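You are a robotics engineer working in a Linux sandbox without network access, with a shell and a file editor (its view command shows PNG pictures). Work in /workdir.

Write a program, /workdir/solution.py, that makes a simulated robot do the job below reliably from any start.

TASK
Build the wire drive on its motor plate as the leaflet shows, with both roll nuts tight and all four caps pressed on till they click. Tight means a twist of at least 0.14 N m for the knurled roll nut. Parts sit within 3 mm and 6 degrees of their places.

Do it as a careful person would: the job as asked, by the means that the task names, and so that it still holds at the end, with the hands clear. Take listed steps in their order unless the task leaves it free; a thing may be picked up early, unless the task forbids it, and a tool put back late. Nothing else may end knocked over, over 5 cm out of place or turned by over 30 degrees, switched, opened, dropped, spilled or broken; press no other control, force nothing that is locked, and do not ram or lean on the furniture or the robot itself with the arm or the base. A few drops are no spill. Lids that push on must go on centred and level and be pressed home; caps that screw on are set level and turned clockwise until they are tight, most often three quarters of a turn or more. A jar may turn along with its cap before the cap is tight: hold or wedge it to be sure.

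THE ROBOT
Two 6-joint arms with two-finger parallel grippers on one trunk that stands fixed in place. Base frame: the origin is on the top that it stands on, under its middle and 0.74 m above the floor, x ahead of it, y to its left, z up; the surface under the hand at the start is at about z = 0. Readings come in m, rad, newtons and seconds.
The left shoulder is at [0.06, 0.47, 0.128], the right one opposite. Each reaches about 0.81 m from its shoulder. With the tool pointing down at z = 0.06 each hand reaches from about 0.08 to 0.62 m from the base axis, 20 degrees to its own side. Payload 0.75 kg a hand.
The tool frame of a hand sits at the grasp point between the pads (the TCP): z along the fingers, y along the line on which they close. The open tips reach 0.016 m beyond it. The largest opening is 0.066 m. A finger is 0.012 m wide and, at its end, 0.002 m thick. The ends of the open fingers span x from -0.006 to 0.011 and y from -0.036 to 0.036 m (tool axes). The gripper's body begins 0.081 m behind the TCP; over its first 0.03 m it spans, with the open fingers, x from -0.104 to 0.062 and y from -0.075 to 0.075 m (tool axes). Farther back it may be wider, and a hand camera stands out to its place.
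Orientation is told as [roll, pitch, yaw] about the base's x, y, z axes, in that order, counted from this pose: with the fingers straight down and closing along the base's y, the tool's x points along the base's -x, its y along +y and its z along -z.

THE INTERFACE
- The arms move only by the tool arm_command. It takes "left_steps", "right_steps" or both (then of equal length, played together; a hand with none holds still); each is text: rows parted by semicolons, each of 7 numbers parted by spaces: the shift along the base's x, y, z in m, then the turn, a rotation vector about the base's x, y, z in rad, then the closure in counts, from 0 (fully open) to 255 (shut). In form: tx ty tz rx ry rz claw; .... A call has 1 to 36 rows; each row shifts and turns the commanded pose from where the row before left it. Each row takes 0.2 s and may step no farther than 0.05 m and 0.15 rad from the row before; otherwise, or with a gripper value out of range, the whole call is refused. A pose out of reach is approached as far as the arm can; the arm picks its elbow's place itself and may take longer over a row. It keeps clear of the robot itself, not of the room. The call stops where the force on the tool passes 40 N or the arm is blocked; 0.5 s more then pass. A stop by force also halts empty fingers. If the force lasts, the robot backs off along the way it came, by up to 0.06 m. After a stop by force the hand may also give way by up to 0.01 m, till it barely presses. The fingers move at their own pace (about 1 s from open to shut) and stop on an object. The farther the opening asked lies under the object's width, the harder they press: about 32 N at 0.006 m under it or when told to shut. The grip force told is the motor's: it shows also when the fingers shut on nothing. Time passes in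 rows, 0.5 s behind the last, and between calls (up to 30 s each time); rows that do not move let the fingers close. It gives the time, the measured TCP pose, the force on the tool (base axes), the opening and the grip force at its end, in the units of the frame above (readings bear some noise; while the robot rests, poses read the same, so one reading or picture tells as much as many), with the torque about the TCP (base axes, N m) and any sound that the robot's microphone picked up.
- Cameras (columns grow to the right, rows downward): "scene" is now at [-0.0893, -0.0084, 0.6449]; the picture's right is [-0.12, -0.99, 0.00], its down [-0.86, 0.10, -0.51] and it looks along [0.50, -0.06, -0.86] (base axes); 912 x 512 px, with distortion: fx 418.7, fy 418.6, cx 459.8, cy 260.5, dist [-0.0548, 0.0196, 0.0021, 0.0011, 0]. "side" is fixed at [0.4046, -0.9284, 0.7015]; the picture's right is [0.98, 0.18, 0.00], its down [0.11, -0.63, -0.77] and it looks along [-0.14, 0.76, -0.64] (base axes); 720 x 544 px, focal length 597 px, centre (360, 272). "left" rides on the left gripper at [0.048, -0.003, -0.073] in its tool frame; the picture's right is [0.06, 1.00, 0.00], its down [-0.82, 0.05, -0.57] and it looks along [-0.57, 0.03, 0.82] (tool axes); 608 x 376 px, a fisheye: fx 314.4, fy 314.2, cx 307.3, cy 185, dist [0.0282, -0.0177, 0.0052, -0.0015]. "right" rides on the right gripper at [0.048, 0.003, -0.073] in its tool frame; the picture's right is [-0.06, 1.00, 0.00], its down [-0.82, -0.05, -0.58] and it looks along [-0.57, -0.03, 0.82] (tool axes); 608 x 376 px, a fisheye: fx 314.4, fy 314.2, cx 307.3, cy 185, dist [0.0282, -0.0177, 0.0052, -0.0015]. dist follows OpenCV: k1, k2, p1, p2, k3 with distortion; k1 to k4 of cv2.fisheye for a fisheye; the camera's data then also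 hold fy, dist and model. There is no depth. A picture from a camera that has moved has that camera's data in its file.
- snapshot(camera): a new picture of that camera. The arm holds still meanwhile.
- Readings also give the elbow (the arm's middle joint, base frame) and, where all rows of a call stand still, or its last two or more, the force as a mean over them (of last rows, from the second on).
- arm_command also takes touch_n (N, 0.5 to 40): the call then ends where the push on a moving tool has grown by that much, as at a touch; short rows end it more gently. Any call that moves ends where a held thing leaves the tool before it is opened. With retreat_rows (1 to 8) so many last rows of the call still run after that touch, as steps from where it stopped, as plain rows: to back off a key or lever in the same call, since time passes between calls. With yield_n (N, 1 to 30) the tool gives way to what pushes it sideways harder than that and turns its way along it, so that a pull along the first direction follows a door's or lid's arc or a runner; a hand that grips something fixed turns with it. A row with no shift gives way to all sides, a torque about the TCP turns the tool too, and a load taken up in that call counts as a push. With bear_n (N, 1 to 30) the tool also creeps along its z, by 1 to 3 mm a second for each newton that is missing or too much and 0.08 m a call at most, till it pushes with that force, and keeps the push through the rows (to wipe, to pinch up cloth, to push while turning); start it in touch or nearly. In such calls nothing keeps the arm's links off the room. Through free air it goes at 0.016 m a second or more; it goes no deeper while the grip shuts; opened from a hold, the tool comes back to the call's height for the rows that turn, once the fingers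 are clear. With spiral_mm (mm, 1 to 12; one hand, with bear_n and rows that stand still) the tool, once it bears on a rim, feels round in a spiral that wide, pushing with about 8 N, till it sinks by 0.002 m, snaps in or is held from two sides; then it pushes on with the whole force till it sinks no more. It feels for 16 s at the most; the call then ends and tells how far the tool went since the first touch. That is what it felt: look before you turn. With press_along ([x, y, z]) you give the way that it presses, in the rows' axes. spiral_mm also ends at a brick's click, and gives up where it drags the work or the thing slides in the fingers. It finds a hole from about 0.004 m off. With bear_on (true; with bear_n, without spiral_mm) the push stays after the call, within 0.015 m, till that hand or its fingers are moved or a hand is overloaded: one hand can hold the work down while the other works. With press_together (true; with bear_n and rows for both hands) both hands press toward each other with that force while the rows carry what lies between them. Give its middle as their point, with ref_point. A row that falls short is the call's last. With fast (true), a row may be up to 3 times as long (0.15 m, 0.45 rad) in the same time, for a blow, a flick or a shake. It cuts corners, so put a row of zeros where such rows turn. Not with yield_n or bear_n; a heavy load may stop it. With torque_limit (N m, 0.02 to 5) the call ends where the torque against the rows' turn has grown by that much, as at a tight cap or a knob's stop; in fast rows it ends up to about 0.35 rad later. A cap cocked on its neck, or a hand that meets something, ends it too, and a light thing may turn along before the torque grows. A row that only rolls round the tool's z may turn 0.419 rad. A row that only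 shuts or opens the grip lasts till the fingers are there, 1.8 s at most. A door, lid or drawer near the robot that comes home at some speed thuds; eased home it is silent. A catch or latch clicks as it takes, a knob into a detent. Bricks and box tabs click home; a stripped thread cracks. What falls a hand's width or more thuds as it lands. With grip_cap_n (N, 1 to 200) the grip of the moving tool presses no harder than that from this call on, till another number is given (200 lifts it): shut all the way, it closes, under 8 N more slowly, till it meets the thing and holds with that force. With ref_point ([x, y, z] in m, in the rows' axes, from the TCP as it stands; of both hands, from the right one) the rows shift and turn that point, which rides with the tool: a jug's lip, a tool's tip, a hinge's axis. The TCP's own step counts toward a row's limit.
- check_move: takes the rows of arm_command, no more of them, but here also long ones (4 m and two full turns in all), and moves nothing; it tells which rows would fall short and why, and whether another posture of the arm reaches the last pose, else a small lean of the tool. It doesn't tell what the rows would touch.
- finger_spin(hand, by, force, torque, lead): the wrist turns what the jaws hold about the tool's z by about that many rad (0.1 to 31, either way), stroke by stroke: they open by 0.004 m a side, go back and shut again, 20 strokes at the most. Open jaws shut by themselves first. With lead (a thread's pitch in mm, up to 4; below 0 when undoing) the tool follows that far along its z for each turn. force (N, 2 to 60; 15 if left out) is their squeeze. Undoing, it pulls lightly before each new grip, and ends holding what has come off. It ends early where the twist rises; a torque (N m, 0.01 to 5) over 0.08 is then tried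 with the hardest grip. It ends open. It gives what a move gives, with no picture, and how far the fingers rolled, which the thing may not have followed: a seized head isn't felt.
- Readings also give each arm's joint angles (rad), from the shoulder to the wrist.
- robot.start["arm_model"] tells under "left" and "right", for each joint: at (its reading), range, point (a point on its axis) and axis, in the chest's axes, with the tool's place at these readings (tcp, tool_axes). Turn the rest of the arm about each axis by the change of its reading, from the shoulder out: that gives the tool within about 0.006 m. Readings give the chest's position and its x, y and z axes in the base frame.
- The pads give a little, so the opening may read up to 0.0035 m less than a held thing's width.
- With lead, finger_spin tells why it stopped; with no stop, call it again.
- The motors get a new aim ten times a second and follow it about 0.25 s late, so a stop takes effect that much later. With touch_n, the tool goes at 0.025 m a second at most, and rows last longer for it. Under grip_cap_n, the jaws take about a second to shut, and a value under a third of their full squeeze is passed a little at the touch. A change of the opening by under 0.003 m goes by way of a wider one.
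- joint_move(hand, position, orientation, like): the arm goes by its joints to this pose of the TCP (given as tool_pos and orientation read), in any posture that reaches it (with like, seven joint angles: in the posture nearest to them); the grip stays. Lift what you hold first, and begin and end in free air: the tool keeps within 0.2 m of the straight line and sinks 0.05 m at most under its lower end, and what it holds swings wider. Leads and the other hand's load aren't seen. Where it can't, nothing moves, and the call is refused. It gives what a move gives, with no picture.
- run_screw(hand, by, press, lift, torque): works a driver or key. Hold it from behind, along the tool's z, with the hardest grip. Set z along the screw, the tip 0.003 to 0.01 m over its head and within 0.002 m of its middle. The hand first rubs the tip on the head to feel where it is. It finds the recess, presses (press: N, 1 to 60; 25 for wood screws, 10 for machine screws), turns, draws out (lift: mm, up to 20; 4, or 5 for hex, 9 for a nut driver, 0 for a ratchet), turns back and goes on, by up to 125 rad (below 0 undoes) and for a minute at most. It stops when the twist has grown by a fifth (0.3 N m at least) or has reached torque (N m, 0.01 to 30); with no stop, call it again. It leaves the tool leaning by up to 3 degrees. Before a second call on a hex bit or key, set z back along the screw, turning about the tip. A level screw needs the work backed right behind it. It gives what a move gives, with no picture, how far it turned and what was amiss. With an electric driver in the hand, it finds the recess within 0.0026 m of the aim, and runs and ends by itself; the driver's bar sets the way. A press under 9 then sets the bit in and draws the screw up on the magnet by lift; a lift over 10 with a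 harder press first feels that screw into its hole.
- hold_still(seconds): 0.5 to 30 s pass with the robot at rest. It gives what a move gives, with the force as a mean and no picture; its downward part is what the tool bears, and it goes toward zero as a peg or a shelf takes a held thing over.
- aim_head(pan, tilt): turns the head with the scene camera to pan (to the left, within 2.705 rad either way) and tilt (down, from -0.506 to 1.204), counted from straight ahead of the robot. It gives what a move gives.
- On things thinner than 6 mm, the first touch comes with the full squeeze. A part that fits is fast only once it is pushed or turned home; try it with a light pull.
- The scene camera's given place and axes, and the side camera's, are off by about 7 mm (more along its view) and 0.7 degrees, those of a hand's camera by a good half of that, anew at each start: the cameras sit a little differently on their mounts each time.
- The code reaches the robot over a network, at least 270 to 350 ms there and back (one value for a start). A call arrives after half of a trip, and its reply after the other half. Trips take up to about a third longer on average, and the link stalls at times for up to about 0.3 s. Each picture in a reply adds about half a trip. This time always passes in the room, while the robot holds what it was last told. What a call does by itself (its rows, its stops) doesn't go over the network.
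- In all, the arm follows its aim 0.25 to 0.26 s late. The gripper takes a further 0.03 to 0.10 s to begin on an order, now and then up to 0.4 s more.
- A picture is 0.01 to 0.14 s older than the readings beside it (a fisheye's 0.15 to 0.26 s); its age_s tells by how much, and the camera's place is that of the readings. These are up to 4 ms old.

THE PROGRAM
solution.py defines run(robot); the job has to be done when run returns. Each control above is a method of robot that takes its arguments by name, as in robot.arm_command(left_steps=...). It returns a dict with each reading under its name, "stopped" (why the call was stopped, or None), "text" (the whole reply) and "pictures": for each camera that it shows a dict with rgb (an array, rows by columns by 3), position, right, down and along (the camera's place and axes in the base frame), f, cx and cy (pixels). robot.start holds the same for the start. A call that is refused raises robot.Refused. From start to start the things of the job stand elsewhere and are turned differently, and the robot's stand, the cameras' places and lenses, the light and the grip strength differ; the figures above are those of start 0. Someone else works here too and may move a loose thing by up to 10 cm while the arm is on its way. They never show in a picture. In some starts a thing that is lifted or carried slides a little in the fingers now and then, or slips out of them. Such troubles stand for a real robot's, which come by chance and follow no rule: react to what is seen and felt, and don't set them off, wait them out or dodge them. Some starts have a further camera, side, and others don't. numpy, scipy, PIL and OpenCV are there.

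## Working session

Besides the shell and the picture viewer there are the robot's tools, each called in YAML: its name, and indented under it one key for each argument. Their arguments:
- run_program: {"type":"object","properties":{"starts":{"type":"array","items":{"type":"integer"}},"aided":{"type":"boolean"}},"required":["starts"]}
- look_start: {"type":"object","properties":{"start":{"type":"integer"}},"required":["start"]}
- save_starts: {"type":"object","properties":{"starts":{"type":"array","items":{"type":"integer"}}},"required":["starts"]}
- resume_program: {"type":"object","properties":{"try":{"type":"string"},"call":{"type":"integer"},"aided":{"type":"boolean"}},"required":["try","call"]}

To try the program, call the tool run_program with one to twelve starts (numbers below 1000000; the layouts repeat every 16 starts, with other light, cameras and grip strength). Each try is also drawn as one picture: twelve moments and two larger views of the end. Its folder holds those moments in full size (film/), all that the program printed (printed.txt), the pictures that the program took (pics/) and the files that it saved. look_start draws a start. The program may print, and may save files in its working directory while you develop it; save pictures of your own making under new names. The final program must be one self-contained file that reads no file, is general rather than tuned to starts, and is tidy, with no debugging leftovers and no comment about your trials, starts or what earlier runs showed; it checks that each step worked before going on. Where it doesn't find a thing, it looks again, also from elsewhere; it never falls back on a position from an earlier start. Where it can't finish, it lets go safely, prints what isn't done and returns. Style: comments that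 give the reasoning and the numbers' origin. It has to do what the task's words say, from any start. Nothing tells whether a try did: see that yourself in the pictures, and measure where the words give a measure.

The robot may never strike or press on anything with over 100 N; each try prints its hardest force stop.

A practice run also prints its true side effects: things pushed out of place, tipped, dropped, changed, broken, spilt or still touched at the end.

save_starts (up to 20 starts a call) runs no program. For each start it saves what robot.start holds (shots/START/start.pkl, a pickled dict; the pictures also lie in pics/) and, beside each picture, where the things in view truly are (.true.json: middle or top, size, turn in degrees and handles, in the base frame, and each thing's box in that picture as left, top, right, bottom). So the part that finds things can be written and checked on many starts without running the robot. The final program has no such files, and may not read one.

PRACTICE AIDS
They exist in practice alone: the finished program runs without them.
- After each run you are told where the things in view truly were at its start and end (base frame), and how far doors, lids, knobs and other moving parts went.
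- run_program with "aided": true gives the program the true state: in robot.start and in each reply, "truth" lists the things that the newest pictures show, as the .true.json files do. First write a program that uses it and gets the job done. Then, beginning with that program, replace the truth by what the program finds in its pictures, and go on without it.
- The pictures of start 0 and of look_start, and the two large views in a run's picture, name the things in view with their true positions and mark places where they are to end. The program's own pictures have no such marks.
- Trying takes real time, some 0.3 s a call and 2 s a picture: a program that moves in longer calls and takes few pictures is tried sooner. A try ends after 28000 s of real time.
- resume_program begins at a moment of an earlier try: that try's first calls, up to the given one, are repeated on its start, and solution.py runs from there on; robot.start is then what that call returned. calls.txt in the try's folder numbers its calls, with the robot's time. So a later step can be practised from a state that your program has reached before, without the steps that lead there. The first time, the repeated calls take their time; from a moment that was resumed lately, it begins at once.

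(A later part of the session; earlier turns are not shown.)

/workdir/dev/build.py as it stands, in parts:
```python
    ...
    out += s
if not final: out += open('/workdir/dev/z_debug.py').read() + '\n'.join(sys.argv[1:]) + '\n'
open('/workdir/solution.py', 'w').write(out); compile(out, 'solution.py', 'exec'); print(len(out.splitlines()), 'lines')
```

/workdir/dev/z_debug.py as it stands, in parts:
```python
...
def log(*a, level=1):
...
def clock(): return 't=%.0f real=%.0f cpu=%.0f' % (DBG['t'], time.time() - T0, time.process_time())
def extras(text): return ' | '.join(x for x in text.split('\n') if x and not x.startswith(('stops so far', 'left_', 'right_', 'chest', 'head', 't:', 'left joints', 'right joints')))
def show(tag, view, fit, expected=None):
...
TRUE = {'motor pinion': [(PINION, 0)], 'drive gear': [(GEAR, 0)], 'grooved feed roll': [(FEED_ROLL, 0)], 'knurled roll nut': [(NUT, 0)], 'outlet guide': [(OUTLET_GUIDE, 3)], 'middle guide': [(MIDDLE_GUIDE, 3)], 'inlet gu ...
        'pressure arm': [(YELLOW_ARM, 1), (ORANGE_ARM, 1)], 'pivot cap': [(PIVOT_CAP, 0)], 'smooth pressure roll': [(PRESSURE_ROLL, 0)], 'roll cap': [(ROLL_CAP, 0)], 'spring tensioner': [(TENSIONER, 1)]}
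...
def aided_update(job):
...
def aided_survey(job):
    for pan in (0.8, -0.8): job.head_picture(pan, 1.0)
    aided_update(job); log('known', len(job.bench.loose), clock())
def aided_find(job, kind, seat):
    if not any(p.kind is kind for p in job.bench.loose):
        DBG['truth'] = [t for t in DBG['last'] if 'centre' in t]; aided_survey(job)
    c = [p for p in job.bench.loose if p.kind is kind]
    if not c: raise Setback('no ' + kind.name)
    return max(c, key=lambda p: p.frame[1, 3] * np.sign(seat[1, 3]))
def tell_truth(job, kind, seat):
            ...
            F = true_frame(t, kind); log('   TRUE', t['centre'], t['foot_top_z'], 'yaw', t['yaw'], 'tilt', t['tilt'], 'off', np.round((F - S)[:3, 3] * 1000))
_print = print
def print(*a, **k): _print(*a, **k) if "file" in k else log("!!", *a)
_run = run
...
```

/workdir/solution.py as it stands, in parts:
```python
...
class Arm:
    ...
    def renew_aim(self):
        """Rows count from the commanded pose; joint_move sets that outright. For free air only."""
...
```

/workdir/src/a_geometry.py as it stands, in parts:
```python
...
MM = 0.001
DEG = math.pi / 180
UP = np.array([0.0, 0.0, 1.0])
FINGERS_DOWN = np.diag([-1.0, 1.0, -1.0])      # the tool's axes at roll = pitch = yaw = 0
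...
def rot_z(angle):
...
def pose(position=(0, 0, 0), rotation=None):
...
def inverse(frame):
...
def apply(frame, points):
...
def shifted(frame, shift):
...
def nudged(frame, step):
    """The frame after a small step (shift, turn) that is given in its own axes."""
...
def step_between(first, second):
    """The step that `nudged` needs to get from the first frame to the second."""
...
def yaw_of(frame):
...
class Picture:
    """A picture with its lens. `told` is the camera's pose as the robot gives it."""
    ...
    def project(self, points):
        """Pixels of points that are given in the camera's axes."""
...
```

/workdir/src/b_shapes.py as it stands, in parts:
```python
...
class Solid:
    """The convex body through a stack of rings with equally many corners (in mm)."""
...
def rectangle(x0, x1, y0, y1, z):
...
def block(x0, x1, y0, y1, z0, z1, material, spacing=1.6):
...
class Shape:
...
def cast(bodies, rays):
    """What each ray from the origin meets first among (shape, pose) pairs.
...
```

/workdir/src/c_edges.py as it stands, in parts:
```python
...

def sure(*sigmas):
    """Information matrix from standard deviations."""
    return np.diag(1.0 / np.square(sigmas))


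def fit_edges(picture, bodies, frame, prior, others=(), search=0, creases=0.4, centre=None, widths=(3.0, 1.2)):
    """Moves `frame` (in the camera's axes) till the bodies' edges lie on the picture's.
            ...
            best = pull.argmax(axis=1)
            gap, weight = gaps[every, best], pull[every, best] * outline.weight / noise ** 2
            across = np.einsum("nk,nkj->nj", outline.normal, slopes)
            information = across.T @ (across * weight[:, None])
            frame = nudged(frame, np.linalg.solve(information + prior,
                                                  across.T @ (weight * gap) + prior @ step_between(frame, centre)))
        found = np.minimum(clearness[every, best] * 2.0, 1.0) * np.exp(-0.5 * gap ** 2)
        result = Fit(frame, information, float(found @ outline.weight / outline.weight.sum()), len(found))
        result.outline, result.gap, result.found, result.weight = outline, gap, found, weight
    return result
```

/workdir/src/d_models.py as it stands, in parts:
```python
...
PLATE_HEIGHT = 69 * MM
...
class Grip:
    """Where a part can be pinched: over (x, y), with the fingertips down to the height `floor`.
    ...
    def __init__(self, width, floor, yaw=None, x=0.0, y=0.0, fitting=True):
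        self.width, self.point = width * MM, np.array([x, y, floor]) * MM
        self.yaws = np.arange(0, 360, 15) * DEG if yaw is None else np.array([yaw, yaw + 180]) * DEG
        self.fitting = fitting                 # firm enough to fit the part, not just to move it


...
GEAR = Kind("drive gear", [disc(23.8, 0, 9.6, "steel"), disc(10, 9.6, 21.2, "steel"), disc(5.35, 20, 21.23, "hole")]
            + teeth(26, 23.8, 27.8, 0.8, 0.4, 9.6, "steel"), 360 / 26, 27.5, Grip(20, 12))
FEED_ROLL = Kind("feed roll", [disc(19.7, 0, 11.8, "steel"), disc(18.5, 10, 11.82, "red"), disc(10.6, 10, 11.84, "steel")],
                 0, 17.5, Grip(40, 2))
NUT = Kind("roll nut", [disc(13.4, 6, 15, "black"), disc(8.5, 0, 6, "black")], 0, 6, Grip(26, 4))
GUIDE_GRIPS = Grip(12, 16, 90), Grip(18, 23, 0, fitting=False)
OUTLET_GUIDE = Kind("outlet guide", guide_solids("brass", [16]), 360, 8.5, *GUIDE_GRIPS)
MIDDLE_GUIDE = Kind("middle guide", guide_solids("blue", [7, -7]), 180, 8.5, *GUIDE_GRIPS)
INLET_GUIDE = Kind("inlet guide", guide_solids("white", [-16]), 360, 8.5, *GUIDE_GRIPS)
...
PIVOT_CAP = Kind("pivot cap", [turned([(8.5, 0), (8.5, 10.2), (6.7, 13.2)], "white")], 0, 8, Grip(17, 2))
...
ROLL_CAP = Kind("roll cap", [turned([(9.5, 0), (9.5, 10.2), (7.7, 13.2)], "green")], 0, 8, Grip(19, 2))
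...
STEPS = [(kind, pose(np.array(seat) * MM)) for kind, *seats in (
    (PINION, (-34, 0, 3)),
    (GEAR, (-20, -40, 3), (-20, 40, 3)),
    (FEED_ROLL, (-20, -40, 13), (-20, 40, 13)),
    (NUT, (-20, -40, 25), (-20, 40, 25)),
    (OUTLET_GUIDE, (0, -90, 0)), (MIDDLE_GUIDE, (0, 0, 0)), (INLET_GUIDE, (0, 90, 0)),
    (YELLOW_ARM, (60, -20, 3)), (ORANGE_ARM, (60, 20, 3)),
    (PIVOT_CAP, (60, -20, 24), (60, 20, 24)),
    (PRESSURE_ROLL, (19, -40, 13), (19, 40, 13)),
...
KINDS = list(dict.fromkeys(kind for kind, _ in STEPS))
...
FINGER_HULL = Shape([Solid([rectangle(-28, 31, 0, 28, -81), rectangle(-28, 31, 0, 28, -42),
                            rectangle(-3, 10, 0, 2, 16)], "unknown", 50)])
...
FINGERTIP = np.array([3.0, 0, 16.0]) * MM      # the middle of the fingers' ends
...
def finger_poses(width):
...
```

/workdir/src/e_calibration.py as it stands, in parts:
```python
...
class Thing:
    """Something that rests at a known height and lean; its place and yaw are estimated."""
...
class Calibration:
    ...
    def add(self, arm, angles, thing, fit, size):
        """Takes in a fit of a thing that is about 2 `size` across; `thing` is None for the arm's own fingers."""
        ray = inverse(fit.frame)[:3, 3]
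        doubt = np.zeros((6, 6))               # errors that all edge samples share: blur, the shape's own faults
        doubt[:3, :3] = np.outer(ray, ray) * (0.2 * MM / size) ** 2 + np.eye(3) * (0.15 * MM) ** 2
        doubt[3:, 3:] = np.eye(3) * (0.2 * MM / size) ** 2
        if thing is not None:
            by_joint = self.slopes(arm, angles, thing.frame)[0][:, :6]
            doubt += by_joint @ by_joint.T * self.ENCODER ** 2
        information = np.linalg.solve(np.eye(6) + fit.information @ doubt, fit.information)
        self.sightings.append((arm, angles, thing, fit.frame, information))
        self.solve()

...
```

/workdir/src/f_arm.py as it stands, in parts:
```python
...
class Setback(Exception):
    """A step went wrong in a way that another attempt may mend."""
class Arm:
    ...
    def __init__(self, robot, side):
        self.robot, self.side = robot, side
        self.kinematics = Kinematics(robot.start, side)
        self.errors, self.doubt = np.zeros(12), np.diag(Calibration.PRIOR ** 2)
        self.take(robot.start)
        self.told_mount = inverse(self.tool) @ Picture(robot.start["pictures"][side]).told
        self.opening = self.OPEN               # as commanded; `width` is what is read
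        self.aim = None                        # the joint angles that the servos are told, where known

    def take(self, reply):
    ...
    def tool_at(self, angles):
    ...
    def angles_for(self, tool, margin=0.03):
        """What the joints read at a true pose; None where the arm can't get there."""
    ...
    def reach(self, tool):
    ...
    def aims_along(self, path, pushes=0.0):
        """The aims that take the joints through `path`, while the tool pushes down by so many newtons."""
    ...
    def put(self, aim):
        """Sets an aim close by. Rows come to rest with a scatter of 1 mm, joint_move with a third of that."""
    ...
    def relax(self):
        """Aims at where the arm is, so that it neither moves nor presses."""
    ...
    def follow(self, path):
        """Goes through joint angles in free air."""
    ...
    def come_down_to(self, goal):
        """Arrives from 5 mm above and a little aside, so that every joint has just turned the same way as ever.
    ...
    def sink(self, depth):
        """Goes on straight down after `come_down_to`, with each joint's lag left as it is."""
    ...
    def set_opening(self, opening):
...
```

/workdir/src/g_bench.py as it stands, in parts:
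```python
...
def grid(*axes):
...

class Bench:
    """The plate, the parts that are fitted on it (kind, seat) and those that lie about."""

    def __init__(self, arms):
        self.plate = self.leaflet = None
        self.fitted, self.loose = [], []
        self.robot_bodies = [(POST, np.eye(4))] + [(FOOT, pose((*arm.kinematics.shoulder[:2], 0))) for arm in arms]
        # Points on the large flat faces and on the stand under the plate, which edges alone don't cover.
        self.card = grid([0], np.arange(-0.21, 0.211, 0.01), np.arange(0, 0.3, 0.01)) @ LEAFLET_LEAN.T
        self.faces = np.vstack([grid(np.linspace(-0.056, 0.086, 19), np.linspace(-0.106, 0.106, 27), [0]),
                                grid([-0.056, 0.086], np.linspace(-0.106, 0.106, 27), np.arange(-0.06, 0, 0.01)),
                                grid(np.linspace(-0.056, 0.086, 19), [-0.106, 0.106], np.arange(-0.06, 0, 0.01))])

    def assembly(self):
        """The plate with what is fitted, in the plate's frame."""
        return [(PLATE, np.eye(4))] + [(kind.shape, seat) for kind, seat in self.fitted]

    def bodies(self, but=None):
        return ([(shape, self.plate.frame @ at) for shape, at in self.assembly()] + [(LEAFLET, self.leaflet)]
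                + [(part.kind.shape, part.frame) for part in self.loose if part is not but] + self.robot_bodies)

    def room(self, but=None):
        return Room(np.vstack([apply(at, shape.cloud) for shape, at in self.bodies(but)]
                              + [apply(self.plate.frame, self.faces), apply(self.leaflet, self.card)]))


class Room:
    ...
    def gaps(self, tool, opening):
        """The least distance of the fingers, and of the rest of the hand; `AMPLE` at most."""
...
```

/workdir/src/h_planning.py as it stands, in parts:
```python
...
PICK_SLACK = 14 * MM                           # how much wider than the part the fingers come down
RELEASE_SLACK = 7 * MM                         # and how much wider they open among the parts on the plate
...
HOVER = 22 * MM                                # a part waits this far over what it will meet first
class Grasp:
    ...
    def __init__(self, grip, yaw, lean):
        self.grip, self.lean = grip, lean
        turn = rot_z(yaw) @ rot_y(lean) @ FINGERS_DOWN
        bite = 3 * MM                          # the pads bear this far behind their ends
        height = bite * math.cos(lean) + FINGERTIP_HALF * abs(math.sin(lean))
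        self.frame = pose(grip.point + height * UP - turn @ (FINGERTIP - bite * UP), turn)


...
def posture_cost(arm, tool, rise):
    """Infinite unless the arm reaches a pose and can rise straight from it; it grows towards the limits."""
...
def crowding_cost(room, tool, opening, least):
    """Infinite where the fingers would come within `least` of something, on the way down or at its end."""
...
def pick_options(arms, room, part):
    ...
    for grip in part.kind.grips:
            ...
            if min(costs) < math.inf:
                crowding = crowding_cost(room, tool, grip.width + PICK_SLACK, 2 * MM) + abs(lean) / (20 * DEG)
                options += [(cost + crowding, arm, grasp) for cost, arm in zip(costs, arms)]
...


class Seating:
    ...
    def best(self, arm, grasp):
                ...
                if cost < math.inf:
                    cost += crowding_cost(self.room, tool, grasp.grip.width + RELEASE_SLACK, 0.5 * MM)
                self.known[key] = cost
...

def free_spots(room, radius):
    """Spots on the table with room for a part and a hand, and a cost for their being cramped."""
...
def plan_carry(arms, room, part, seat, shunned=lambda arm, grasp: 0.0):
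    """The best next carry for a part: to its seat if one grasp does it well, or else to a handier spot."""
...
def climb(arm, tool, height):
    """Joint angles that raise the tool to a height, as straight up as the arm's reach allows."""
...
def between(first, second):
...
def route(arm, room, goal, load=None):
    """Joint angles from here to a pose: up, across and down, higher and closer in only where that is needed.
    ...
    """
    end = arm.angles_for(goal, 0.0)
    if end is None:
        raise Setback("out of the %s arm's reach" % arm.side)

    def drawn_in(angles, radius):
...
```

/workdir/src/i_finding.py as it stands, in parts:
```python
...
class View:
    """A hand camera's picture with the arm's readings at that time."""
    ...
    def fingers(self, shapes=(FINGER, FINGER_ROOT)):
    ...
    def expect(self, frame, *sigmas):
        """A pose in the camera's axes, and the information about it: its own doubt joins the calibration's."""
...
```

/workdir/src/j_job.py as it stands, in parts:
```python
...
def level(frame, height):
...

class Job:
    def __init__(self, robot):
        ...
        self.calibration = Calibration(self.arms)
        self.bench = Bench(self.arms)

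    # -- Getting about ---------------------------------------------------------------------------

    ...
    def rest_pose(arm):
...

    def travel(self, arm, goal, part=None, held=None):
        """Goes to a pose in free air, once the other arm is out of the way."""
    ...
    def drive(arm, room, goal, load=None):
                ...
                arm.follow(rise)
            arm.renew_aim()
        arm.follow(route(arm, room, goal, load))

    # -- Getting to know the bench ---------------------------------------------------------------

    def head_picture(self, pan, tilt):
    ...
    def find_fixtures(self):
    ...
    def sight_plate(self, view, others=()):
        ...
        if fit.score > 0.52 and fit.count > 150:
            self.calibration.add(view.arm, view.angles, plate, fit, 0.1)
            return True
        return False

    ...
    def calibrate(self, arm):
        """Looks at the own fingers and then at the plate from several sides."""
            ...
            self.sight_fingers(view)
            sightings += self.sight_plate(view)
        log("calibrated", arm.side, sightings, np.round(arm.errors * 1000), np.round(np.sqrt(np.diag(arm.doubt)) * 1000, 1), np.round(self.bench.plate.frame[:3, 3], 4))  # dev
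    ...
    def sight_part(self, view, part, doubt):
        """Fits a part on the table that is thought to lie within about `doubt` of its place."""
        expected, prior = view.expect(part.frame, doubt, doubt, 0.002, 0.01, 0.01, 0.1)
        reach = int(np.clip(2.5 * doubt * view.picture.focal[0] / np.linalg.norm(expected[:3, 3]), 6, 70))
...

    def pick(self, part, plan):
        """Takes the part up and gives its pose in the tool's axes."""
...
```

```bash
cd /workdir; python3 - <<'E'
import re
s=open('src/d_models.py').read()
s=s.replace("(OUTLET_GUIDE, (0, -90, 0)), (MIDDLE_GUIDE, (0, 0, 0)), (INLET_GUIDE, (0, 90, 0))","(OUTLET_GUIDE, (0, -90, 1)), (MIDDLE_GUIDE, (0, 0, 1)), (INLET_GUIDE, (0, 90, 1))")
s=s.replace("(PIVOT_CAP, (60, -20, 24), (60, 20, 24))","(PIVOT_CAP, (60, -20, 25), (60, 20, 25))")
s=s.replace("        self.fitting = fitting ","        self.wide = max(self.width + 14 * MM, 36 * MM)         # the fingers come down so wide, with the part in view\n        self.loose = self.width + 7 * MM       # and open no wider than this among the parts on the plate\n        self.fitting = fitting ")
s=s.replace("0, 17.5, Grip(40, 2))","0, 12, Grip(40, 2))")
s=s.replace('0, 6, Grip(26, 4))','0, 7, Grip(26, 6))')
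open('src/d_models.py','w').write(s)
s=open('src/h_planning.py').read()
s=re.sub(r"PICK_SLACK = .*\nRELEASE_SLACK = .*\n","",s)
s=s.replace("grip.width + PICK_SLACK","grip.wide").replace("grip.width + RELEASE_SLACK","grip.loose")
s=s.replace('''        self.frame = pose(grip.point + height * UP - turn @ (FINGERTIP - bite * UP), turn)''',
'''        pinch = FINGERTIP * (UP if grip in NUT.grips else 1) - bite * UP       # a nut must lie on the wrist's axis
        self.frame = pose(grip.point + height * UP - turn @ pinch, turn)''')
s=s.replace('''    end = arm.angles_for(goal, 0.0)
    if end is None:
        raise Setback("out of the %s arm's reach" % arm.side)
''','''    end = arm.reach(goal)
''')
open('src/h_planning.py','w').write(s)
s=open('src/g_bench.py').read()
s=s.replace('''    def room(self, but=None):''','''    def screens(self):
        """What always hides a part of the table, in rough shapes."""
        return [(PLATE_HULL, self.plate.frame), (LEAFLET_HULL, self.leaflet)] + self.robot_bodies

    def room(self, but=None):''')
s=s.replace('''

class Bench:''','''PLATE_HULL = Shape([block(-63, 92, -113, 113, -70, 0, "unknown", 50), block(-67, 96, -123, 123, -70, -63, "unknown", 50),
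                    block(-40, 84, -102, 102, 0, 22, "unknown", 50)])
LEAFLET_HULL = Shape([Solid([rectangle(-4, 255, -214, 214, 0), rectangle(122, 130, -214, 214, 272)], "unknown", 50)])


class Bench:''',1)
open('src/g_bench.py','w').write(s)
s=open('src/c_edges.py').read()
s=s.replace("result.outline, result.gap, result.found, result.weight = outline, gap, found, weight","result.outline, result.gap, result.found, result.weight = outline, gap, found, weight  # dev")
s=s.replace('''def sure(*sigmas):
    """Information matrix from standard deviations."""
    return np.diag(1.0 / np.square(sigmas))''','''def sure(*sigmas, about=np.eye(4)):
    """The information about a frame's step, from the standard deviations of the step of `about`, which it carries."""
    back = about[:3, :3].T
    carried = np.block([[back, back @ np.cross(about[:3, 3], np.eye(3))], [np.zeros((3, 3)), back]])
    return carried.T @ np.diag(1.0 / np.square(sigmas)) @ carried''')
open('src/c_edges.py','w').write(s)
s=open('src/f_arm.py').read()
s=s.replace('''        self.told_mount = inverse(self.tool) @ Picture(robot.start["pictures"][side]).told
''','''        self.lens = Picture(robot.start["pictures"][side])
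        self.told_mount = inverse(self.tool) @ self.lens.told
''')
open('src/f_arm.py','w').write(s)
s=open('src/i_finding.py').read()
s+='''

def bare_table(arm, tool, width, bench, step):
    """For every `step`-th pixel of a hand's camera, whether it should show the table."""
    camera = tool @ arm.mount
    rows, columns = (np.arange(step / 2 - 0.5, size, step) for size in (arm.lens.height, arm.lens.width))
    rays = arm.lens.rays(grid(rows, columns)[:, ::-1])
    screens = bench.screens() + [(FINGER_HULL, tool @ at) for at in finger_poses(width)]
    hidden_beyond = cast([(shape, inverse(camera) @ at) for shape, at in screens], rays)[0]
    distance = camera[2, 3] / np.maximum(-rays @ camera[2, :3], 1e-6)
    return ((distance < hidden_beyond) & (distance < 3 * camera[2, 3])).reshape(len(rows), len(columns)).astype(np.uint8)


class Lookouts:
    """Poses from which the hands overlook the table, with the patches of it that each one shows well."""

    def __init__(self, arms, bench):
        patches = grid(np.arange(-0.08, 0.68, 0.015), np.arange(-0.66, 0.661, 0.015), [5 * MM])
        within_reach = np.min([np.linalg.norm((patches - arm.kinematics.shoulder)[:, :2], axis=1) for arm in arms], axis=0) < 0.66
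        self.patches, self.poses, shown = patches[within_reach], [], []
        room = bench.room()
        for arm in arms:
            for waist, radius, yaw in grid(np.arange(-40, 111, 15) * DEG, [0.22, 0.3, 0.38, 0.46, 0.54],
                                           np.array([0, -60, 60, -120, 120]) * DEG):
                heading = rot_z(-waist * np.sign(arm.kinematics.shoulder[1]))
                for height in (0.14, 0.19):
                    tool = pose(arm.kinematics.shoulder * (1, 1, 0) + heading @ (radius, 0, height),
                                heading @ rot_z(yaw) @ FINGERS_DOWN)
                    if arm.angles_for(tool, 0.2) is not None and min(room.gaps(shifted(tool, -0.02 * UP), arm.OPEN)) > 0.028:
                        self.poses.append((arm, tool))
                        shown.append(self.shown_from(arm, tool, bench))
                        break
        self.shown = np.array(shown)

    def shown_from(self, arm, tool, bench):
        """A patch counts as shown when it is near, seen steeply, and has 18 mm of open table around it."""
        step, camera = 8, tool @ arm.mount
        margins = cv2.distanceTransform(np.pad(bare_table(arm, tool, arm.OPEN, bench, step), 1), cv2.DIST_L2, 3) * step
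        points = apply(inverse(camera), self.patches)
        distance = np.linalg.norm(points, axis=1)
        pixels = (arm.lens.project(points) / step + 0.5).astype(np.float32)
        margin = cv2.remap(margins, pixels[None], None, cv2.INTER_LINEAR)[0] - step / 2
        return (margin * distance / arm.lens.focal[0] > 18 * MM) & (distance < 1.5 * camera[2, 3]) & (distance < 0.34)
'''
open('src/i_finding.py','w').write(s)

s=open('src/j_job.py').read()
head=s[:s.index("    def pick(self, part, plan):")]
head=head.replace('''        self.bench = Bench(self.arms)
''','''        self.bench = Bench(self.arms)
        self.lookouts = self.load = None
''')
head=head[:head.index("    def travel(")]+'''    def travel(self, arm, goal):
        """Goes to a pose in free air, once the other arm is out of the way."""
        room = self.bench.room()
        for other in self.arms:
            if other is not arm and abs(other.angles[0]) > 0.3:
                other.follow(route(other, room, self.rest_pose(other)))
        arm.follow(route(arm, room, goal, self.load and (self.load.kind.shape, self.load.frame)))

'''+head[head.index("    # -- Getting to know the bench"):]
head=head.replace("            arm.renew_aim()\n","")
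head=head.replace('''class Job:''','''class Load:
    """The part in a hand; `frame` is its pose in the tool's axes."""

    def __init__(self, arm, kind, grip, frame):
        self.arm, self.kind, self.grip, self.frame = arm, kind, grip, frame
        self.score = 0.0


# Where a part is tried next when it won't go down: (x, y in mm, turn in degrees) in widening rings.
FEELING = [pose((r * MM * math.cos(a * DEG), r * MM * math.sin(a * DEG), 0), rot_z(turn * DEG)) for r, a, turn in (
    (0, 0, 0), (0, 0, 3), (0.7, 0, -3), (0.7, 120, 5), (0.7, 240, -5), (0.9, 60, 1), (0.9, 180, -1), (0.9, 300, 7),
    (1.6, 0, 0), (1.6, 60, 2), (1.6, 120, -2), (1.6, 180, 0), (1.6, 240, 2), (1.6, 300, -2))]


class Job:''')
head=head.replace("expected, prior = view.expect(part.frame, doubt, doubt, 0.002, 0.01, 0.01, 0.1)","expected, prior = view.expect(part.frame, doubt, doubt, 0.002, 0.01, 0.01, 0.1 if part.kind.period else 0.001)")
tail='''    def survey(self):
        unseen = self.lookouts.shown.any(axis=0)
        arm = self.arms[1]
        while True:
            gains = self.lookouts.shown @ unseen.astype(float)
            efforts = [1 + (other is not arm) * 3 + 0.2 * np.abs(other.reach(tool) - other.angles).max() for other, tool in self.lookouts.poses]
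            best = np.argmax(gains / efforts)
            if gains.max() < 6:
                break
            arm, tool = self.lookouts.poses[best]
            unseen &= ~self.lookouts.shown[best]
            arm.opening = arm.OPEN
            try:
                self.travel(arm, tool)
            except Setback as setback:
                print("Setback:", setback)
            View(arm)
            log("survey", arm.side, gains[best], unseen.sum())  # dev

    def pick(self, part, plan):
        arm, grasp = plan.arm, plan.grasp
        arm.opening = arm.OPEN
        tool = part.frame @ grasp.frame
        self.travel(arm, arm.tool_at(climb(arm, tool, tool[2, 3] + 0.065)[-1]))
        if not self.sight_part(View(arm), part, 0.012):
            self.bench.loose.remove(part)
            raise Setback("the %s is no longer where it was" % part.kind.name)
        arm.opening = grasp.grip.wide
        arm.go(shifted(part.frame @ grasp.frame, 0.03 * UP))
        arm.go(shifted(part.frame @ grasp.frame, 0.01 * UP))
        if not self.sight_part(View(arm), part, 0.002):
            self.bench.loose.remove(part)
            raise Setback("the %s is not between the fingers" % part.kind.name)
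        tool, bias = part.frame @ grasp.frame, np.zeros(3)
        for _ in range(3):
            arm.come_down_to(shifted(tool, bias))
            error = apply(arm.tool, FINGERTIP) - apply(tool, FINGERTIP)
            bias -= error
            log("  at grip", np.round(error * 1000, 1))  # dev
            if np.linalg.norm(error * (1, 1, 0.6)) < (0.6 if part.kind is NUT else 1.0) * MM:
                break
        held = inverse(arm.tool) @ part.frame
        arm.set_opening(0.0)
        log("  gripped", round(arm.width * 1000, 1), "off", np.round(step_between(part.frame @ grasp.frame, arm.tool) * 1000, 1), arm.force)  # dev
        if not -4.5 * MM < arm.width - grasp.grip.width < 2.5 * MM:
            arm.set_opening(grasp.grip.wide)
            raise Setback("the fingers didn't close on the " + part.kind.name)
        held[1, 3] -= apply(held, grasp.grip.point)[1]         # the fingers have centred it
        self.bench.loose.remove(part)
        self.load = Load(arm, part.kind, grasp.grip, held)
        View(arm)  # dev
        arm.go(shifted(arm.tool, 0.03 * UP))
        self.sight_load(View(arm))

    def sight_load(self, view):
        """Fits the held part's pose anew."""
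        load, mount = self.load, view.arm.mount
        expected = inverse(mount) @ load.frame
        prior = sure(0.001, 0.0005, 0.0003, 0.004, 0.008, 0.05 if load.kind.period else 0.002,
                     about=inverse(load.frame) @ pose(FINGERTIP))
        fit = fit_edges(view.picture, [(load.kind.shape, np.eye(4))], expected, prior,
                        view.fingers() + view.seen(self.bench.bodies()), search=8)
        show("held " + load.kind.name, view, fit, expected)  # dev
        tell_held(self)  # dev
        if fit.score > 0.42:
            load.frame = mount @ fit.frame

    def lower(self, floor):
        """Lowers the load in short steps to the height `floor` or till it rests on something; gives its height over it."""
        arm = self.load.arm

        def height():
            return (arm.tool @ self.load.frame)[2, 3] - floor

        meant = height()
        trace = [meant]  # dev
        while meant > -2 * MM and height() - meant < 2.5 * MM:
            step = min(3.5 * MM, meant + 2.1 * MM)
            arm.sink(step)
            meant -= step
            trace.append(height())  # dev
        log("  lower", np.round(np.array(trace) * 1000, 1), arm.force)  # dev
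        return height()

    def let_go(self, opening):
        arm = self.load.arm
        arm.relax()
        arm.set_opening(opening)
        self.load = None
        arm.go(shifted(arm.tool, 0.028 * UP))

    def set_down(self, goal):
        load = self.load
        tool = goal @ inverse(load.frame)
        self.travel(load.arm, shifted(tool, 0.025 * UP))
        load.arm.come_down_to(shifted(tool, 4 * MM * UP))
        self.lower(0.0)
        self.bench.loose.append(Thing(load.kind, level(load.arm.tool @ load.frame, 0.0)))
        self.let_go(load.grip.wide)

    # -- Fitting it ------------------------------------------------------------------------------

    def sight_both(self):
        """The load's pose in the plate's frame, from one picture of the two."""
        view = View(self.load.arm)
        self.sight_load(view)
        seen = inverse(view.arm.mount) @ self.load.frame
        plate = self.sight_plate(view, [(self.load.kind.shape, seen)])
        return inverse(inverse(view.camera) @ self.bench.plate.frame if plate is None else plate) @ seen

    def insert(self, seat):
        load = self.load
        arm, kind = load.arm, load.kind

        def tool_for(place):
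            return self.bench.plate.frame @ place @ inverse(load.frame)

        self.travel(arm, tool_for(shifted(seat, (kind.lead + HOVER) * UP)))
        self.sight_both()
        height, bias = kind.lead, np.zeros(3)
        for offset in FEELING:
            place = shifted(seat @ offset, (height + 3 * MM) * UP)
            for _ in range(4):
                arm.come_down_to(tool_for(shifted(place, bias)))
                error = (self.sight_both() - place)[:3, 3]
                log("  over", np.round(error * 1000, 2), "enc", np.round((inverse(self.bench.plate.frame) @ arm.tool @ load.frame - place)[:3, 3] * 1000, 2), "bias", np.round(bias * 1000, 1))  # dev
                bias -= 0.8 * error
                if np.linalg.norm(error[:2]) < (0.3 if kind in (FEED_ROLL, NUT) else 0.6) * MM:
                    break
            height = self.lower(PLATE_HEIGHT + seat[2, 3])
            if height < 2 * MM or kind in (NUT, PIVOT_CAP, ROLL_CAP):
                break
        else:
            raise Setback("the %s won't go down on its seat" % kind.name)
        def report(tag, heard=""):  # dev
            log("  ", tag, np.round((inverse(self.bench.plate.frame @ seat) @ arm.tool @ load.frame)[:3, 3] * 1000, 1), arm.force, arm.moment, round(arm.width * 1000, 1), "roll %.2f lag %.0f" % (arm.angles[5], 1000 * (arm.aim[5] - arm.angles[5]) if arm.aim is not None else 0), extras(heard))  # dev
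        if kind in (PIVOT_CAP, ROLL_CAP):
            for push in (3, 6, 10, 15, 22):
                report("push %d" % push, arm.push(push))
        if kind is NUT:
            nut_experiment(self, seat, report)
        self.bench.fitted.append((kind, seat))
        self.let_go(load.grip.loose)
        arm.set_opening(arm.OPEN)
        View(arm)  # dev
        tell_truth(self, kind, seat)  # dev

    def recover(self):
        load = self.load
        if load is None:
            return
        load.arm.set_opening(0.0)
        if load.arm.width < load.grip.width - 6 * MM:
            self.load = None
            load.arm.set_opening(load.arm.OPEN)
            View(load.arm)
            tell_drop(self, load)  # dev
            return
        load.arm.follow(climb(load.arm, load.arm.tool, max(0.17, load.arm.tool[2, 3] + 0.01)))
        room = self.bench.room()
        spots, costs = free_spots(room, load.kind.shape.radius)
        here = load.arm.tool @ load.frame
        for i in np.argsort(costs + 10 * np.linalg.norm(spots - here[:2, 3], axis=1)):
            goal = pose((*spots[i], 0), rot_z(yaw_of(here)))
            tool = goal @ inverse(load.frame)
            if posture_cost(load.arm, tool, 0.035) < 2 and crowding_cost(room, tool, load.grip.wide, 4 * MM) < 2:
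                return self.set_down(goal)

    def bring(self, kind, seat):
        for _ in range(5):
            try:
                self.recover()
                part = aided_find(self, kind, seat)
                plan = plan_carry(self.arms, self.bench.room(but=part), part, self.bench.plate.frame @ seat)
                log("##", kind.name, np.round(part.frame[:2, 3], 3), plan.arm.side, "cost %.1f" % plan.cost, "lean %.0f" % (plan.grasp.lean / DEG), "final" if plan.final else np.round(plan.goal[:2, 3], 3), clock())  # dev
                turned_seat = inverse(self.bench.plate.frame) @ plan.goal
                self.pick(part, plan)
                if plan.final:
                    return self.insert(turned_seat)
                self.set_down(plan.goal)
            except Setback as setback:
                print("Setback:", setback)

    def run(self):
        self.find_fixtures()
        for arm in self.arms:
            self.calibrate(arm)
        self.lookouts = Lookouts(self.arms, self.bench)
        checkpoint(self, -1)  # dev
        self.survey()
        aided_update(self)
        self.work(0)

    def work(self, first):
        for number, (kind, seat) in list(enumerate(STEPS))[first:]:
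            checkpoint(self, number)  # dev
            if kind is GEAR:
                seat = seat @ pose(rotation=rot_z(-math.copysign(3.5 * DEG, seat[1, 3])))
            if number in ONLY:
                self.bring(kind, seat)


def run(robot):
    Job(robot).run()
'''
s=head+tail
s=s.replace('''            self.calibration.add(view.arm, view.angles, plate, fit, 0.1)
            return True
        return False''','''            self.calibration.add(view.arm, view.angles, plate, fit, 0.1)
            return fit.frame
        return None''').replace("sightings += self.sight_plate(view)","sightings += self.sight_plate(view) is not None")
open('src/j_job.py','w').write(s)

s=open('src/e_calibration.py').read()
s=s.replace('''        self.sightings.append((arm, angles, thing, fit.frame, information))
''','''        if self.sightings and self.sightings[-1][2] is thing and np.abs(self.sightings[-1][1] - angles).max() < 0.03:
            self.sightings.pop()               # a second look from the same place has the same errors
        self.sightings.append((arm, angles, thing, fit.frame, information))
''')
open('src/e_calibration.py','w').write(s)

s=open('dev/z_debug.py').read()
s=s.replace("_print = print\n",'''def true_near(kind, p, r=0.04):
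    c = [t for t in DBG['last'] if kind in dict(TRUE.get(t['name'], [])) and np.linalg.norm(t['centre'] - p) < r]
    return min(c, key=lambda t: np.linalg.norm(t['centre'] - p)) if c else None
def tell_held(job):
    L = job.load; p = apply(L.arm.tool @ L.frame, L.kind.shape.centre); t = true_near(L.kind, p)
    if t and (t['tilt'] > 2 or abs(t['centre'][2] - p[2]) > 0.002): log('    true held', np.round((t['centre'] - p) * 1000), 'tilt', t['tilt'])
def tell_drop(job, L):
    log('   DROP from', np.round(L.arm.tool[:3, 3], 3), true_near(L.kind, L.arm.tool[:3, 3], 2))
class Pk(pickle.Pickler):
    def persistent_id(s, o):
        if isinstance(o, Tap): return 'robot'
        if isinstance(o, Kind): return 'K%d' % KINDS.index(o)
        if isinstance(o, type) and globals().get(o.__name__) is o: return 'C' + o.__name__
class Upk(pickle.Unpickler):
    def persistent_load(s, k): return DBG.get('robot') if k == 'robot' else KINDS[int(k[1:])] if k[0] == 'K' else globals()[k[1:]]
def checkpoint(job, number):
    with open('state%d.pkl' % number, 'wb') as f: Pk(f).dump((job, DBG['truth']))
    log('checkpoint', number)
def resume(path, number):
    def go(robot):
        DBG['robot'] = robot; job, DBG['truth'] = Upk(open('/workdir/runs/%s/state%d.pkl' % (path, number), 'rb')).load(); job.work(number)
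    return go
def nut_experiment(job, seat, report):
    arm = job.load.arm; R = np.array([0, 0, 0, 0, 0, 1.0])
    def look(): View(arm); log('   nut', true_near(NUT, arm.tool[:3, 3]))
    look(); report('push', arm.push(3)); look()
    if seat[1, 3] > 0:
        for i in range(3):
            reply = arm.take(job.robot.finger_spin(hand=arm.side, by=6, force=20, torque=0.2, lead=1.25)); arm.aim = None
            report('spin', reply['text']); look()
            if 'stopped' in reply['text']: break
        arm.opening = job.load.grip.loose
        return
    for stroke in range(4):
        while arm.angles[5] < 2.4:
            report('turn', arm.put(arm.aims_along([arm.angles + 0.2 * R], 2)[0]))
            if arm.aim[5] - arm.angles[5] > 0.03: look(); return
        look(); arm.relax(); arm.set_opening(job.load.grip.loose)
        arm.follow(between(arm.angles, arm.angles - 3 * R)); look(); arm.set_opening(0.0)
_print = print
''')
s=s.replace("    for pan in (0.8, -0.8): job.head_picture(pan, 1.0)\n","    job.survey()\n")
s=s.replace("DBG['truth'] = [t for t in DBG['last'] if 'centre' in t]; aided_survey(job)","DBG['truth'] = [t for t in DBG['last'] if 'centre' in t]; aided_update(job)\n    if not any(p.kind is kind for p in job.bench.loose): aided_survey(job)")
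open('dev/z_debug.py','w').write(s)
E
python3 dev/build.py "ONLY=range(20)"; cd dev; python3 - <<'E'
from see import *
from j_job import *
import time,types
F=nudged(np.eye(4),np.array([.01,.02,-.03,.3,.5,-.2])); s=np.array([1,2,3,4,5,6])*1e-5
g=step_between(F,nudged(np.eye(4),s)@F); print(g@g, s@sure(1,1,1,1,1,1,about=F)@s)
D=load('008_start3'); rob=types.SimpleNamespace(start=D['tape'][0][2])
for c in ('left','right'): rob.start['pictures'][c]['rgb']=np.zeros((376,608,3))
j=Job(rob); j.bench.plate=Thing(None,pose((.275,0,.069))); j.bench.leaflet=pose((.48,.08,0))
t=time.time(); L=Lookouts(j.arms,j.bench); print(time.time()-t,len(L.poses),L.shown.any(0).sum(),len(L.patches))
un=L.shown.any(0); o=[]
while True:
    g=L.shown@un.astype(float); b=g.argmax()
    if g[b]<1: break
    o.append(int(g[b])); un&=~L.shown[b]
print(o)
G={(round(p[0]/.015+.33),round(p[1]/.015)):s for p,s in zip(L.patches,L.shown.any(0))}
for i in range(45,-6,-2): print(''.join(' ' if (i,k) not in G else '#' if G[i,k] else '.' for k in range(44,-45,-1)))
E
```

```text
1741 lines
9.146621799946348e-09 9.146620000000002e-09
2.1335859298706055 454 3188 4401
[245, 243, 237, 231, 226, 188, 178, 151, 149, 148, 121, 120, 107, 84, 76, 72, 64, 54, 50, 48, 47, 39, 36, 33, 28, 23, 22, 18, 18, 18, 15, 12, 10, 8, 7, 6, 5, 5, 4, 3, 3, 3, 3, 3, 2, 2, 2, 2, 2, 2, 2, 2, 2, 2, 1, 1, 1, 1, 1, 1, 1]
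#######################.......                             ##############################
#######################...........                     ##################################
#######################..............               ...##################################
#######################.................         ......##################################
#######################....................   .........##################################
########################...............................##################################
########################...............................##################################
#########################............................####################################
#########################################################################################
#########################################################################################
###################################...................###################################
###################################...................###################################
###################################...................###################################
###################################...................###################################
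###################################...................###################################
###################################...................###################################
#####################################..#.#..###.#.#######################################
#########.........#####################################################.........#########
#######.............#################################################.............#######
#####................###############################################................#####
#####................###############################################................#####
#####................####################.......####################................#####
...##................###################.........###################................##...
...................#####################.........#####################...................
..................########################......#######################..................
..................#####################################################..................
```

run_program:
  starts: [1,4,5,3]
  aided: true

```text
start 1: the program ran to its end; ended at 7825 s after 4147 calls; force stops 0; side effects: none; picture: runs/011_start1/film.png
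truly, at the start (base frame, m): motor pinion middle [0.467, 0.242, 0.012], turned -180.0 degrees; inlet guide middle [0.619, 0.55, 0.015], turned -148.0 degrees; middle guide middle [0.217, -0.033, 0.015], turned 5.0 degrees; outlet guide middle [0.142, -0.087, 0.015], turned 29.0 degrees; drive gear middle [0.162, 0.586, 0.011], turned 32.0 degrees; grooved feed roll middle [0.29, 0.493, 0.006], turned 59.0 degrees; pressure arm middle [0.431, 0.38, 0.015], turned 118.0 degrees; smooth pressure roll middle [0.455, 0.466, 0.006], turned -178.0 degrees; spring tensioner middle [0.329, 0.381, 0.011], turned -102.0 degrees; drive gear middle [0.373, -0.328, 0.011], turned -97.0 degrees; grooved feed roll middle [0.099, -0.181, 0.006], turned -5.0 degrees; pressure arm middle [0.456, -0.071, 0.015], turned -63.0 degrees; smooth pressure roll middle [0.473, -0.244, 0.006], turned -35.0 degrees; spring tensioner middle [0.282, -0.03, 0.011], turned -126.0 degrees; knurled roll nut middle [0.576, 0.443, 0.008], turned -34.0 degrees; pivot cap middle [0.288, 0.321, 0.007], turned 173.0 degrees
truly, at the end (base frame, m): motor pinion middle [0.291, 0.15, 0.084], turned -86.0 degrees; inlet guide middle [0.325, 0.232, 0.085], turned -90.0 degrees; middle guide middle [0.325, 0.15, 0.085], turned -90.0 degrees; outlet guide middle [0.325, 0.068, 0.085], turned 90.0 degrees; drive gear middle [0.305, 0.19, 0.083], turned -18.0 degrees; grooved feed roll middle [0.305, 0.19, 0.088], turned 0.0 degrees; pressure arm middle [0.365, 0.2, 0.087], turned -90.0 degrees; smooth pressure roll middle [0.345, 0.19, 0.088], turned -165.0 degrees; spring tensioner middle [0.39, 0.066, 0.087], turned -90.0 degrees; drive gear middle [0.305, 0.11, 0.083], turned -15.0 degrees; grooved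 feed roll middle [0.305, 0.11, 0.088], turned -25.0 degrees; pressure arm middle [0.364, 0.099, 0.087], turned -90.0 degrees; smooth pressure roll middle [0.344, 0.11, 0.088], turned 59.0 degrees; spring tensioner middle [0.231, -0.001, 0.011], turned 43.0 degrees; knurled roll nut middle [0.171, 0.001, 0.008], turned 10.0 degrees; pivot cap middle [0.385, 0.13, 0.101], turned 42.0 degrees
t=7825 real=6109 cpu=109

start 4: the program ran to its end; ended at 6751 s after 3526 calls; force stops 1, the hardest at 40 N; side effects: none; picture: runs/011_start4/film.png
truly, at the start (base frame, m): motor pinion middle [0.272, 0.421, 0.012], turned -21.0 degrees; inlet guide middle [0.203, 0.369, 0.015], turned -160.0 degrees; middle guide middle [0.383, -0.401, 0.015], turned -158.0 degrees; outlet guide middle [0.286, -0.516, 0.015], turned 173.0 degrees; drive gear middle [0.345, 0.216, 0.011], turned -131.0 degrees; grooved feed roll middle [0.131, 0.239, 0.006], turned 2.0 degrees; pressure arm middle [0.512, 0.246, 0.015], turned 6.0 degrees; smooth pressure roll middle [0.087, 0.054, 0.006], turned 72.0 degrees; spring tensioner middle [0.556, 0.338, 0.011], turned 164.0 degrees; drive gear middle [0.463, -0.012, 0.011], turned 153.0 degrees; grooved feed roll middle [0.189, -0.108, 0.006], turned 11.0 degrees; pressure arm middle [0.185, -0.361, 0.015], turned 111.0 degrees; smooth pressure roll middle [0.457, -0.219, 0.006], turned -19.0 degrees; spring tensioner middle [0.236, -0.235, 0.011], turned 44.0 degrees; knurled roll nut middle [0.453, 0.094, 0.008], turned -33.0 degrees; pivot cap middle [0.338, 0.312, 0.007], turned 171.0 degrees
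truly, at the end (base frame, m): motor pinion middle [0.291, -0.05, 0.084], turned -94.0 degrees; inlet guide middle [0.325, 0.032, 0.085], turned -90.0 degrees; middle guide middle [0.325, -0.05, 0.085], turned -89.0 degrees; outlet guide middle [0.325, -0.132, 0.085], turned 90.0 degrees; drive gear middle [0.305, -0.01, 0.083], turned -152.0 degrees; grooved feed roll middle [0.305, -0.011, 0.088], turned 10.0 degrees; pressure arm middle [0.364, 0.0, 0.087], turned -89.0 degrees; smooth pressure roll middle [0.087, 0.054, 0.006], turned 72.0 degrees; spring tensioner middle [0.389, 0.034, 0.087], turned -90.0 degrees; drive gear middle [0.305, -0.09, 0.083], turned -80.0 degrees; grooved feed roll middle [0.305, -0.09, 0.088], turned -23.0 degrees; pressure arm middle [0.364, -0.101, 0.087], turned -90.0 degrees; smooth pressure roll middle [0.344, -0.09, 0.088], turned -121.0 degrees; spring tensioner middle [0.39, -0.135, 0.087], turned -90.0 degrees; knurled roll nut middle [0.305, -0.09, 0.106], turned 27.0 degrees; pivot cap middle [0.385, -0.07, 0.101], turned 92.0 degrees
t=6750 real=5248 cpu=108

start 5: the program ran to its end; ended at 6161 s after 3232 calls; force stops 57, the hardest at 60 N; side effects: none; picture: runs/011_start5/film.png
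truly, at the start (base frame, m): motor pinion middle [0.364, 0.237, 0.012], turned 153.0 degrees; inlet guide middle [0.142, 0.192, 0.015], turned 76.0 degrees; middle guide middle [0.283, -0.455, 0.015], turned 89.0 degrees; outlet guide middle [-0.021, -0.306, 0.015], turned -48.0 degrees; drive gear middle [0.076, 0.118, 0.011], turned 173.0 degrees; grooved feed roll middle [0.215, 0.099, 0.006], turned 131.0 degrees; pressure arm middle [0.32, -0.105, 0.015], turned -93.0 degrees; smooth pressure roll middle [0.392, 0.164, 0.006], turned 137.0 degrees; spring tensioner middle [0.291, 0.327, 0.011], turned 152.0 degrees; drive gear middle [0.208, -0.392, 0.011], turned -157.0 degrees; grooved feed roll middle [-0.05, -0.202, 0.006], turned -40.0 degrees; pressure arm middle [0.319, -0.25, 0.015], turned 86.0 degrees; smooth pressure roll middle [0.435, -0.423, 0.006], turned -157.0 degrees; spring tensioner middle [0.181, -0.632, 0.011], turned -13.0 degrees; knurled roll nut middle [0.33, 0.08, 0.008], turned -11.0 degrees; pivot cap middle [0.189, 0.231, 0.007], turned -39.0 degrees
truly, at the end (base frame, m): motor pinion middle [0.141, -0.15, 0.084], turned 90.0 degrees; inlet guide middle [0.175, -0.068, 0.085], turned -90.0 degrees; middle guide middle [0.175, -0.15, 0.085], turned 90.0 degrees; outlet guide middle [0.175, -0.232, 0.085], turned 90.0 degrees; drive gear middle [0.155, -0.11, 0.083], turned 149.0 degrees; grooved feed roll middle [0.155, -0.11, 0.088], turned 150.0 degrees; pressure arm middle [0.214, -0.099, 0.087], turned -90.0 degrees; smooth pressure roll middle [0.194, -0.11, 0.088], turned 105.0 degrees; spring tensioner middle [0.239, -0.066, 0.087], turned -90.0 degrees; drive gear middle [0.155, -0.19, 0.083], turned -107.0 degrees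; grooved feed roll middle [0.155, -0.19, 0.088], turned -77.0 degrees; pressure arm middle [0.215, -0.201, 0.087], turned -90.0 degrees; smooth pressure roll middle [0.195, -0.19, 0.088], turned 179.0 degrees; spring tensioner middle [0.241, -0.235, 0.087], turned -90.0 degrees; knurled roll nut middle [0.155, -0.19, 0.106], turned 45.0 degrees; pivot cap middle [0.189, 0.231, 0.007], turned -39.0 degrees
t=6160 real=4796 cpu=114

start 3: the program ran to its end; ended at 6305 s after 3344 calls; force stops 0; side effects: none; picture: runs/011_start3/film.png
truly, at the start (base frame, m): motor pinion middle [0.129, 0.27, 0.012], turned 59.0 degrees; inlet guide middle [0.272, 0.199, 0.015], turned 85.0 degrees; middle guide middle [0.516, -0.351, 0.015], turned 158.0 degrees; outlet guide middle [0.304, -0.331, 0.015], turned 40.0 degrees; drive gear middle [0.351, 0.158, 0.011], turned -48.0 degrees; grooved feed roll middle [0.48, 0.481, 0.006], turned 61.0 degrees; pressure arm middle [0.406, 0.268, 0.015], turned 94.0 degrees; smooth pressure roll middle [0.182, 0.378, 0.006], turned 75.0 degrees; spring tensioner middle [0.319, 0.443, 0.011], turned 0.0 degrees; drive gear middle [0.402, -0.112, 0.011], turned -37.0 degrees; grooved feed roll middle [0.139, -0.045, 0.006], turned 46.0 degrees; pressure arm middle [0.434, -0.27, 0.015], turned -30.0 degrees; smooth pressure roll middle [0.417, 0.039, 0.006], turned 121.0 degrees; spring tensioner middle [0.13, -0.306, 0.011], turned 174.0 degrees; knurled roll nut middle [0.216, 0.252, 0.008], turned 29.0 degrees; pivot cap middle [0.444, 0.387, 0.007], turned -63.0 degrees
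truly, at the end (base frame, m): motor pinion middle [0.241, 0.0, 0.084], turned 0.0 degrees; inlet guide middle [0.275, 0.082, 0.085], turned -90.0 degrees; middle guide middle [0.275, 0.0, 0.085], turned -91.0 degrees; outlet guide middle [0.275, -0.082, 0.085], turned 90.0 degrees; drive gear middle [0.255, 0.04, 0.083], turned -31.0 degrees; grooved feed roll middle [0.255, 0.041, 0.088], turned -5.0 degrees; pressure arm middle [0.314, 0.051, 0.087], turned -90.0 degrees; smooth pressure roll middle [0.182, 0.378, 0.006], turned 75.0 degrees; spring tensioner middle [0.34, 0.084, 0.087], turned -90.0 degrees; drive gear middle [0.255, -0.04, 0.083], turned -135.0 degrees; grooved feed roll middle [0.255, -0.04, 0.088], turned -59.0 degrees; pressure arm middle [0.315, -0.051, 0.087], turned -90.0 degrees; smooth pressure roll middle [0.295, -0.04, 0.088], turned -87.0 degrees; spring tensioner middle [0.341, -0.084, 0.087], turned -90.0 degrees; knurled roll nut middle [0.255, -0.04, 0.106], turned 85.0 degrees; pivot cap middle [0.335, -0.02, 0.101], turned -87.0 degrees
t=6305 real=4868 cpu=98
```

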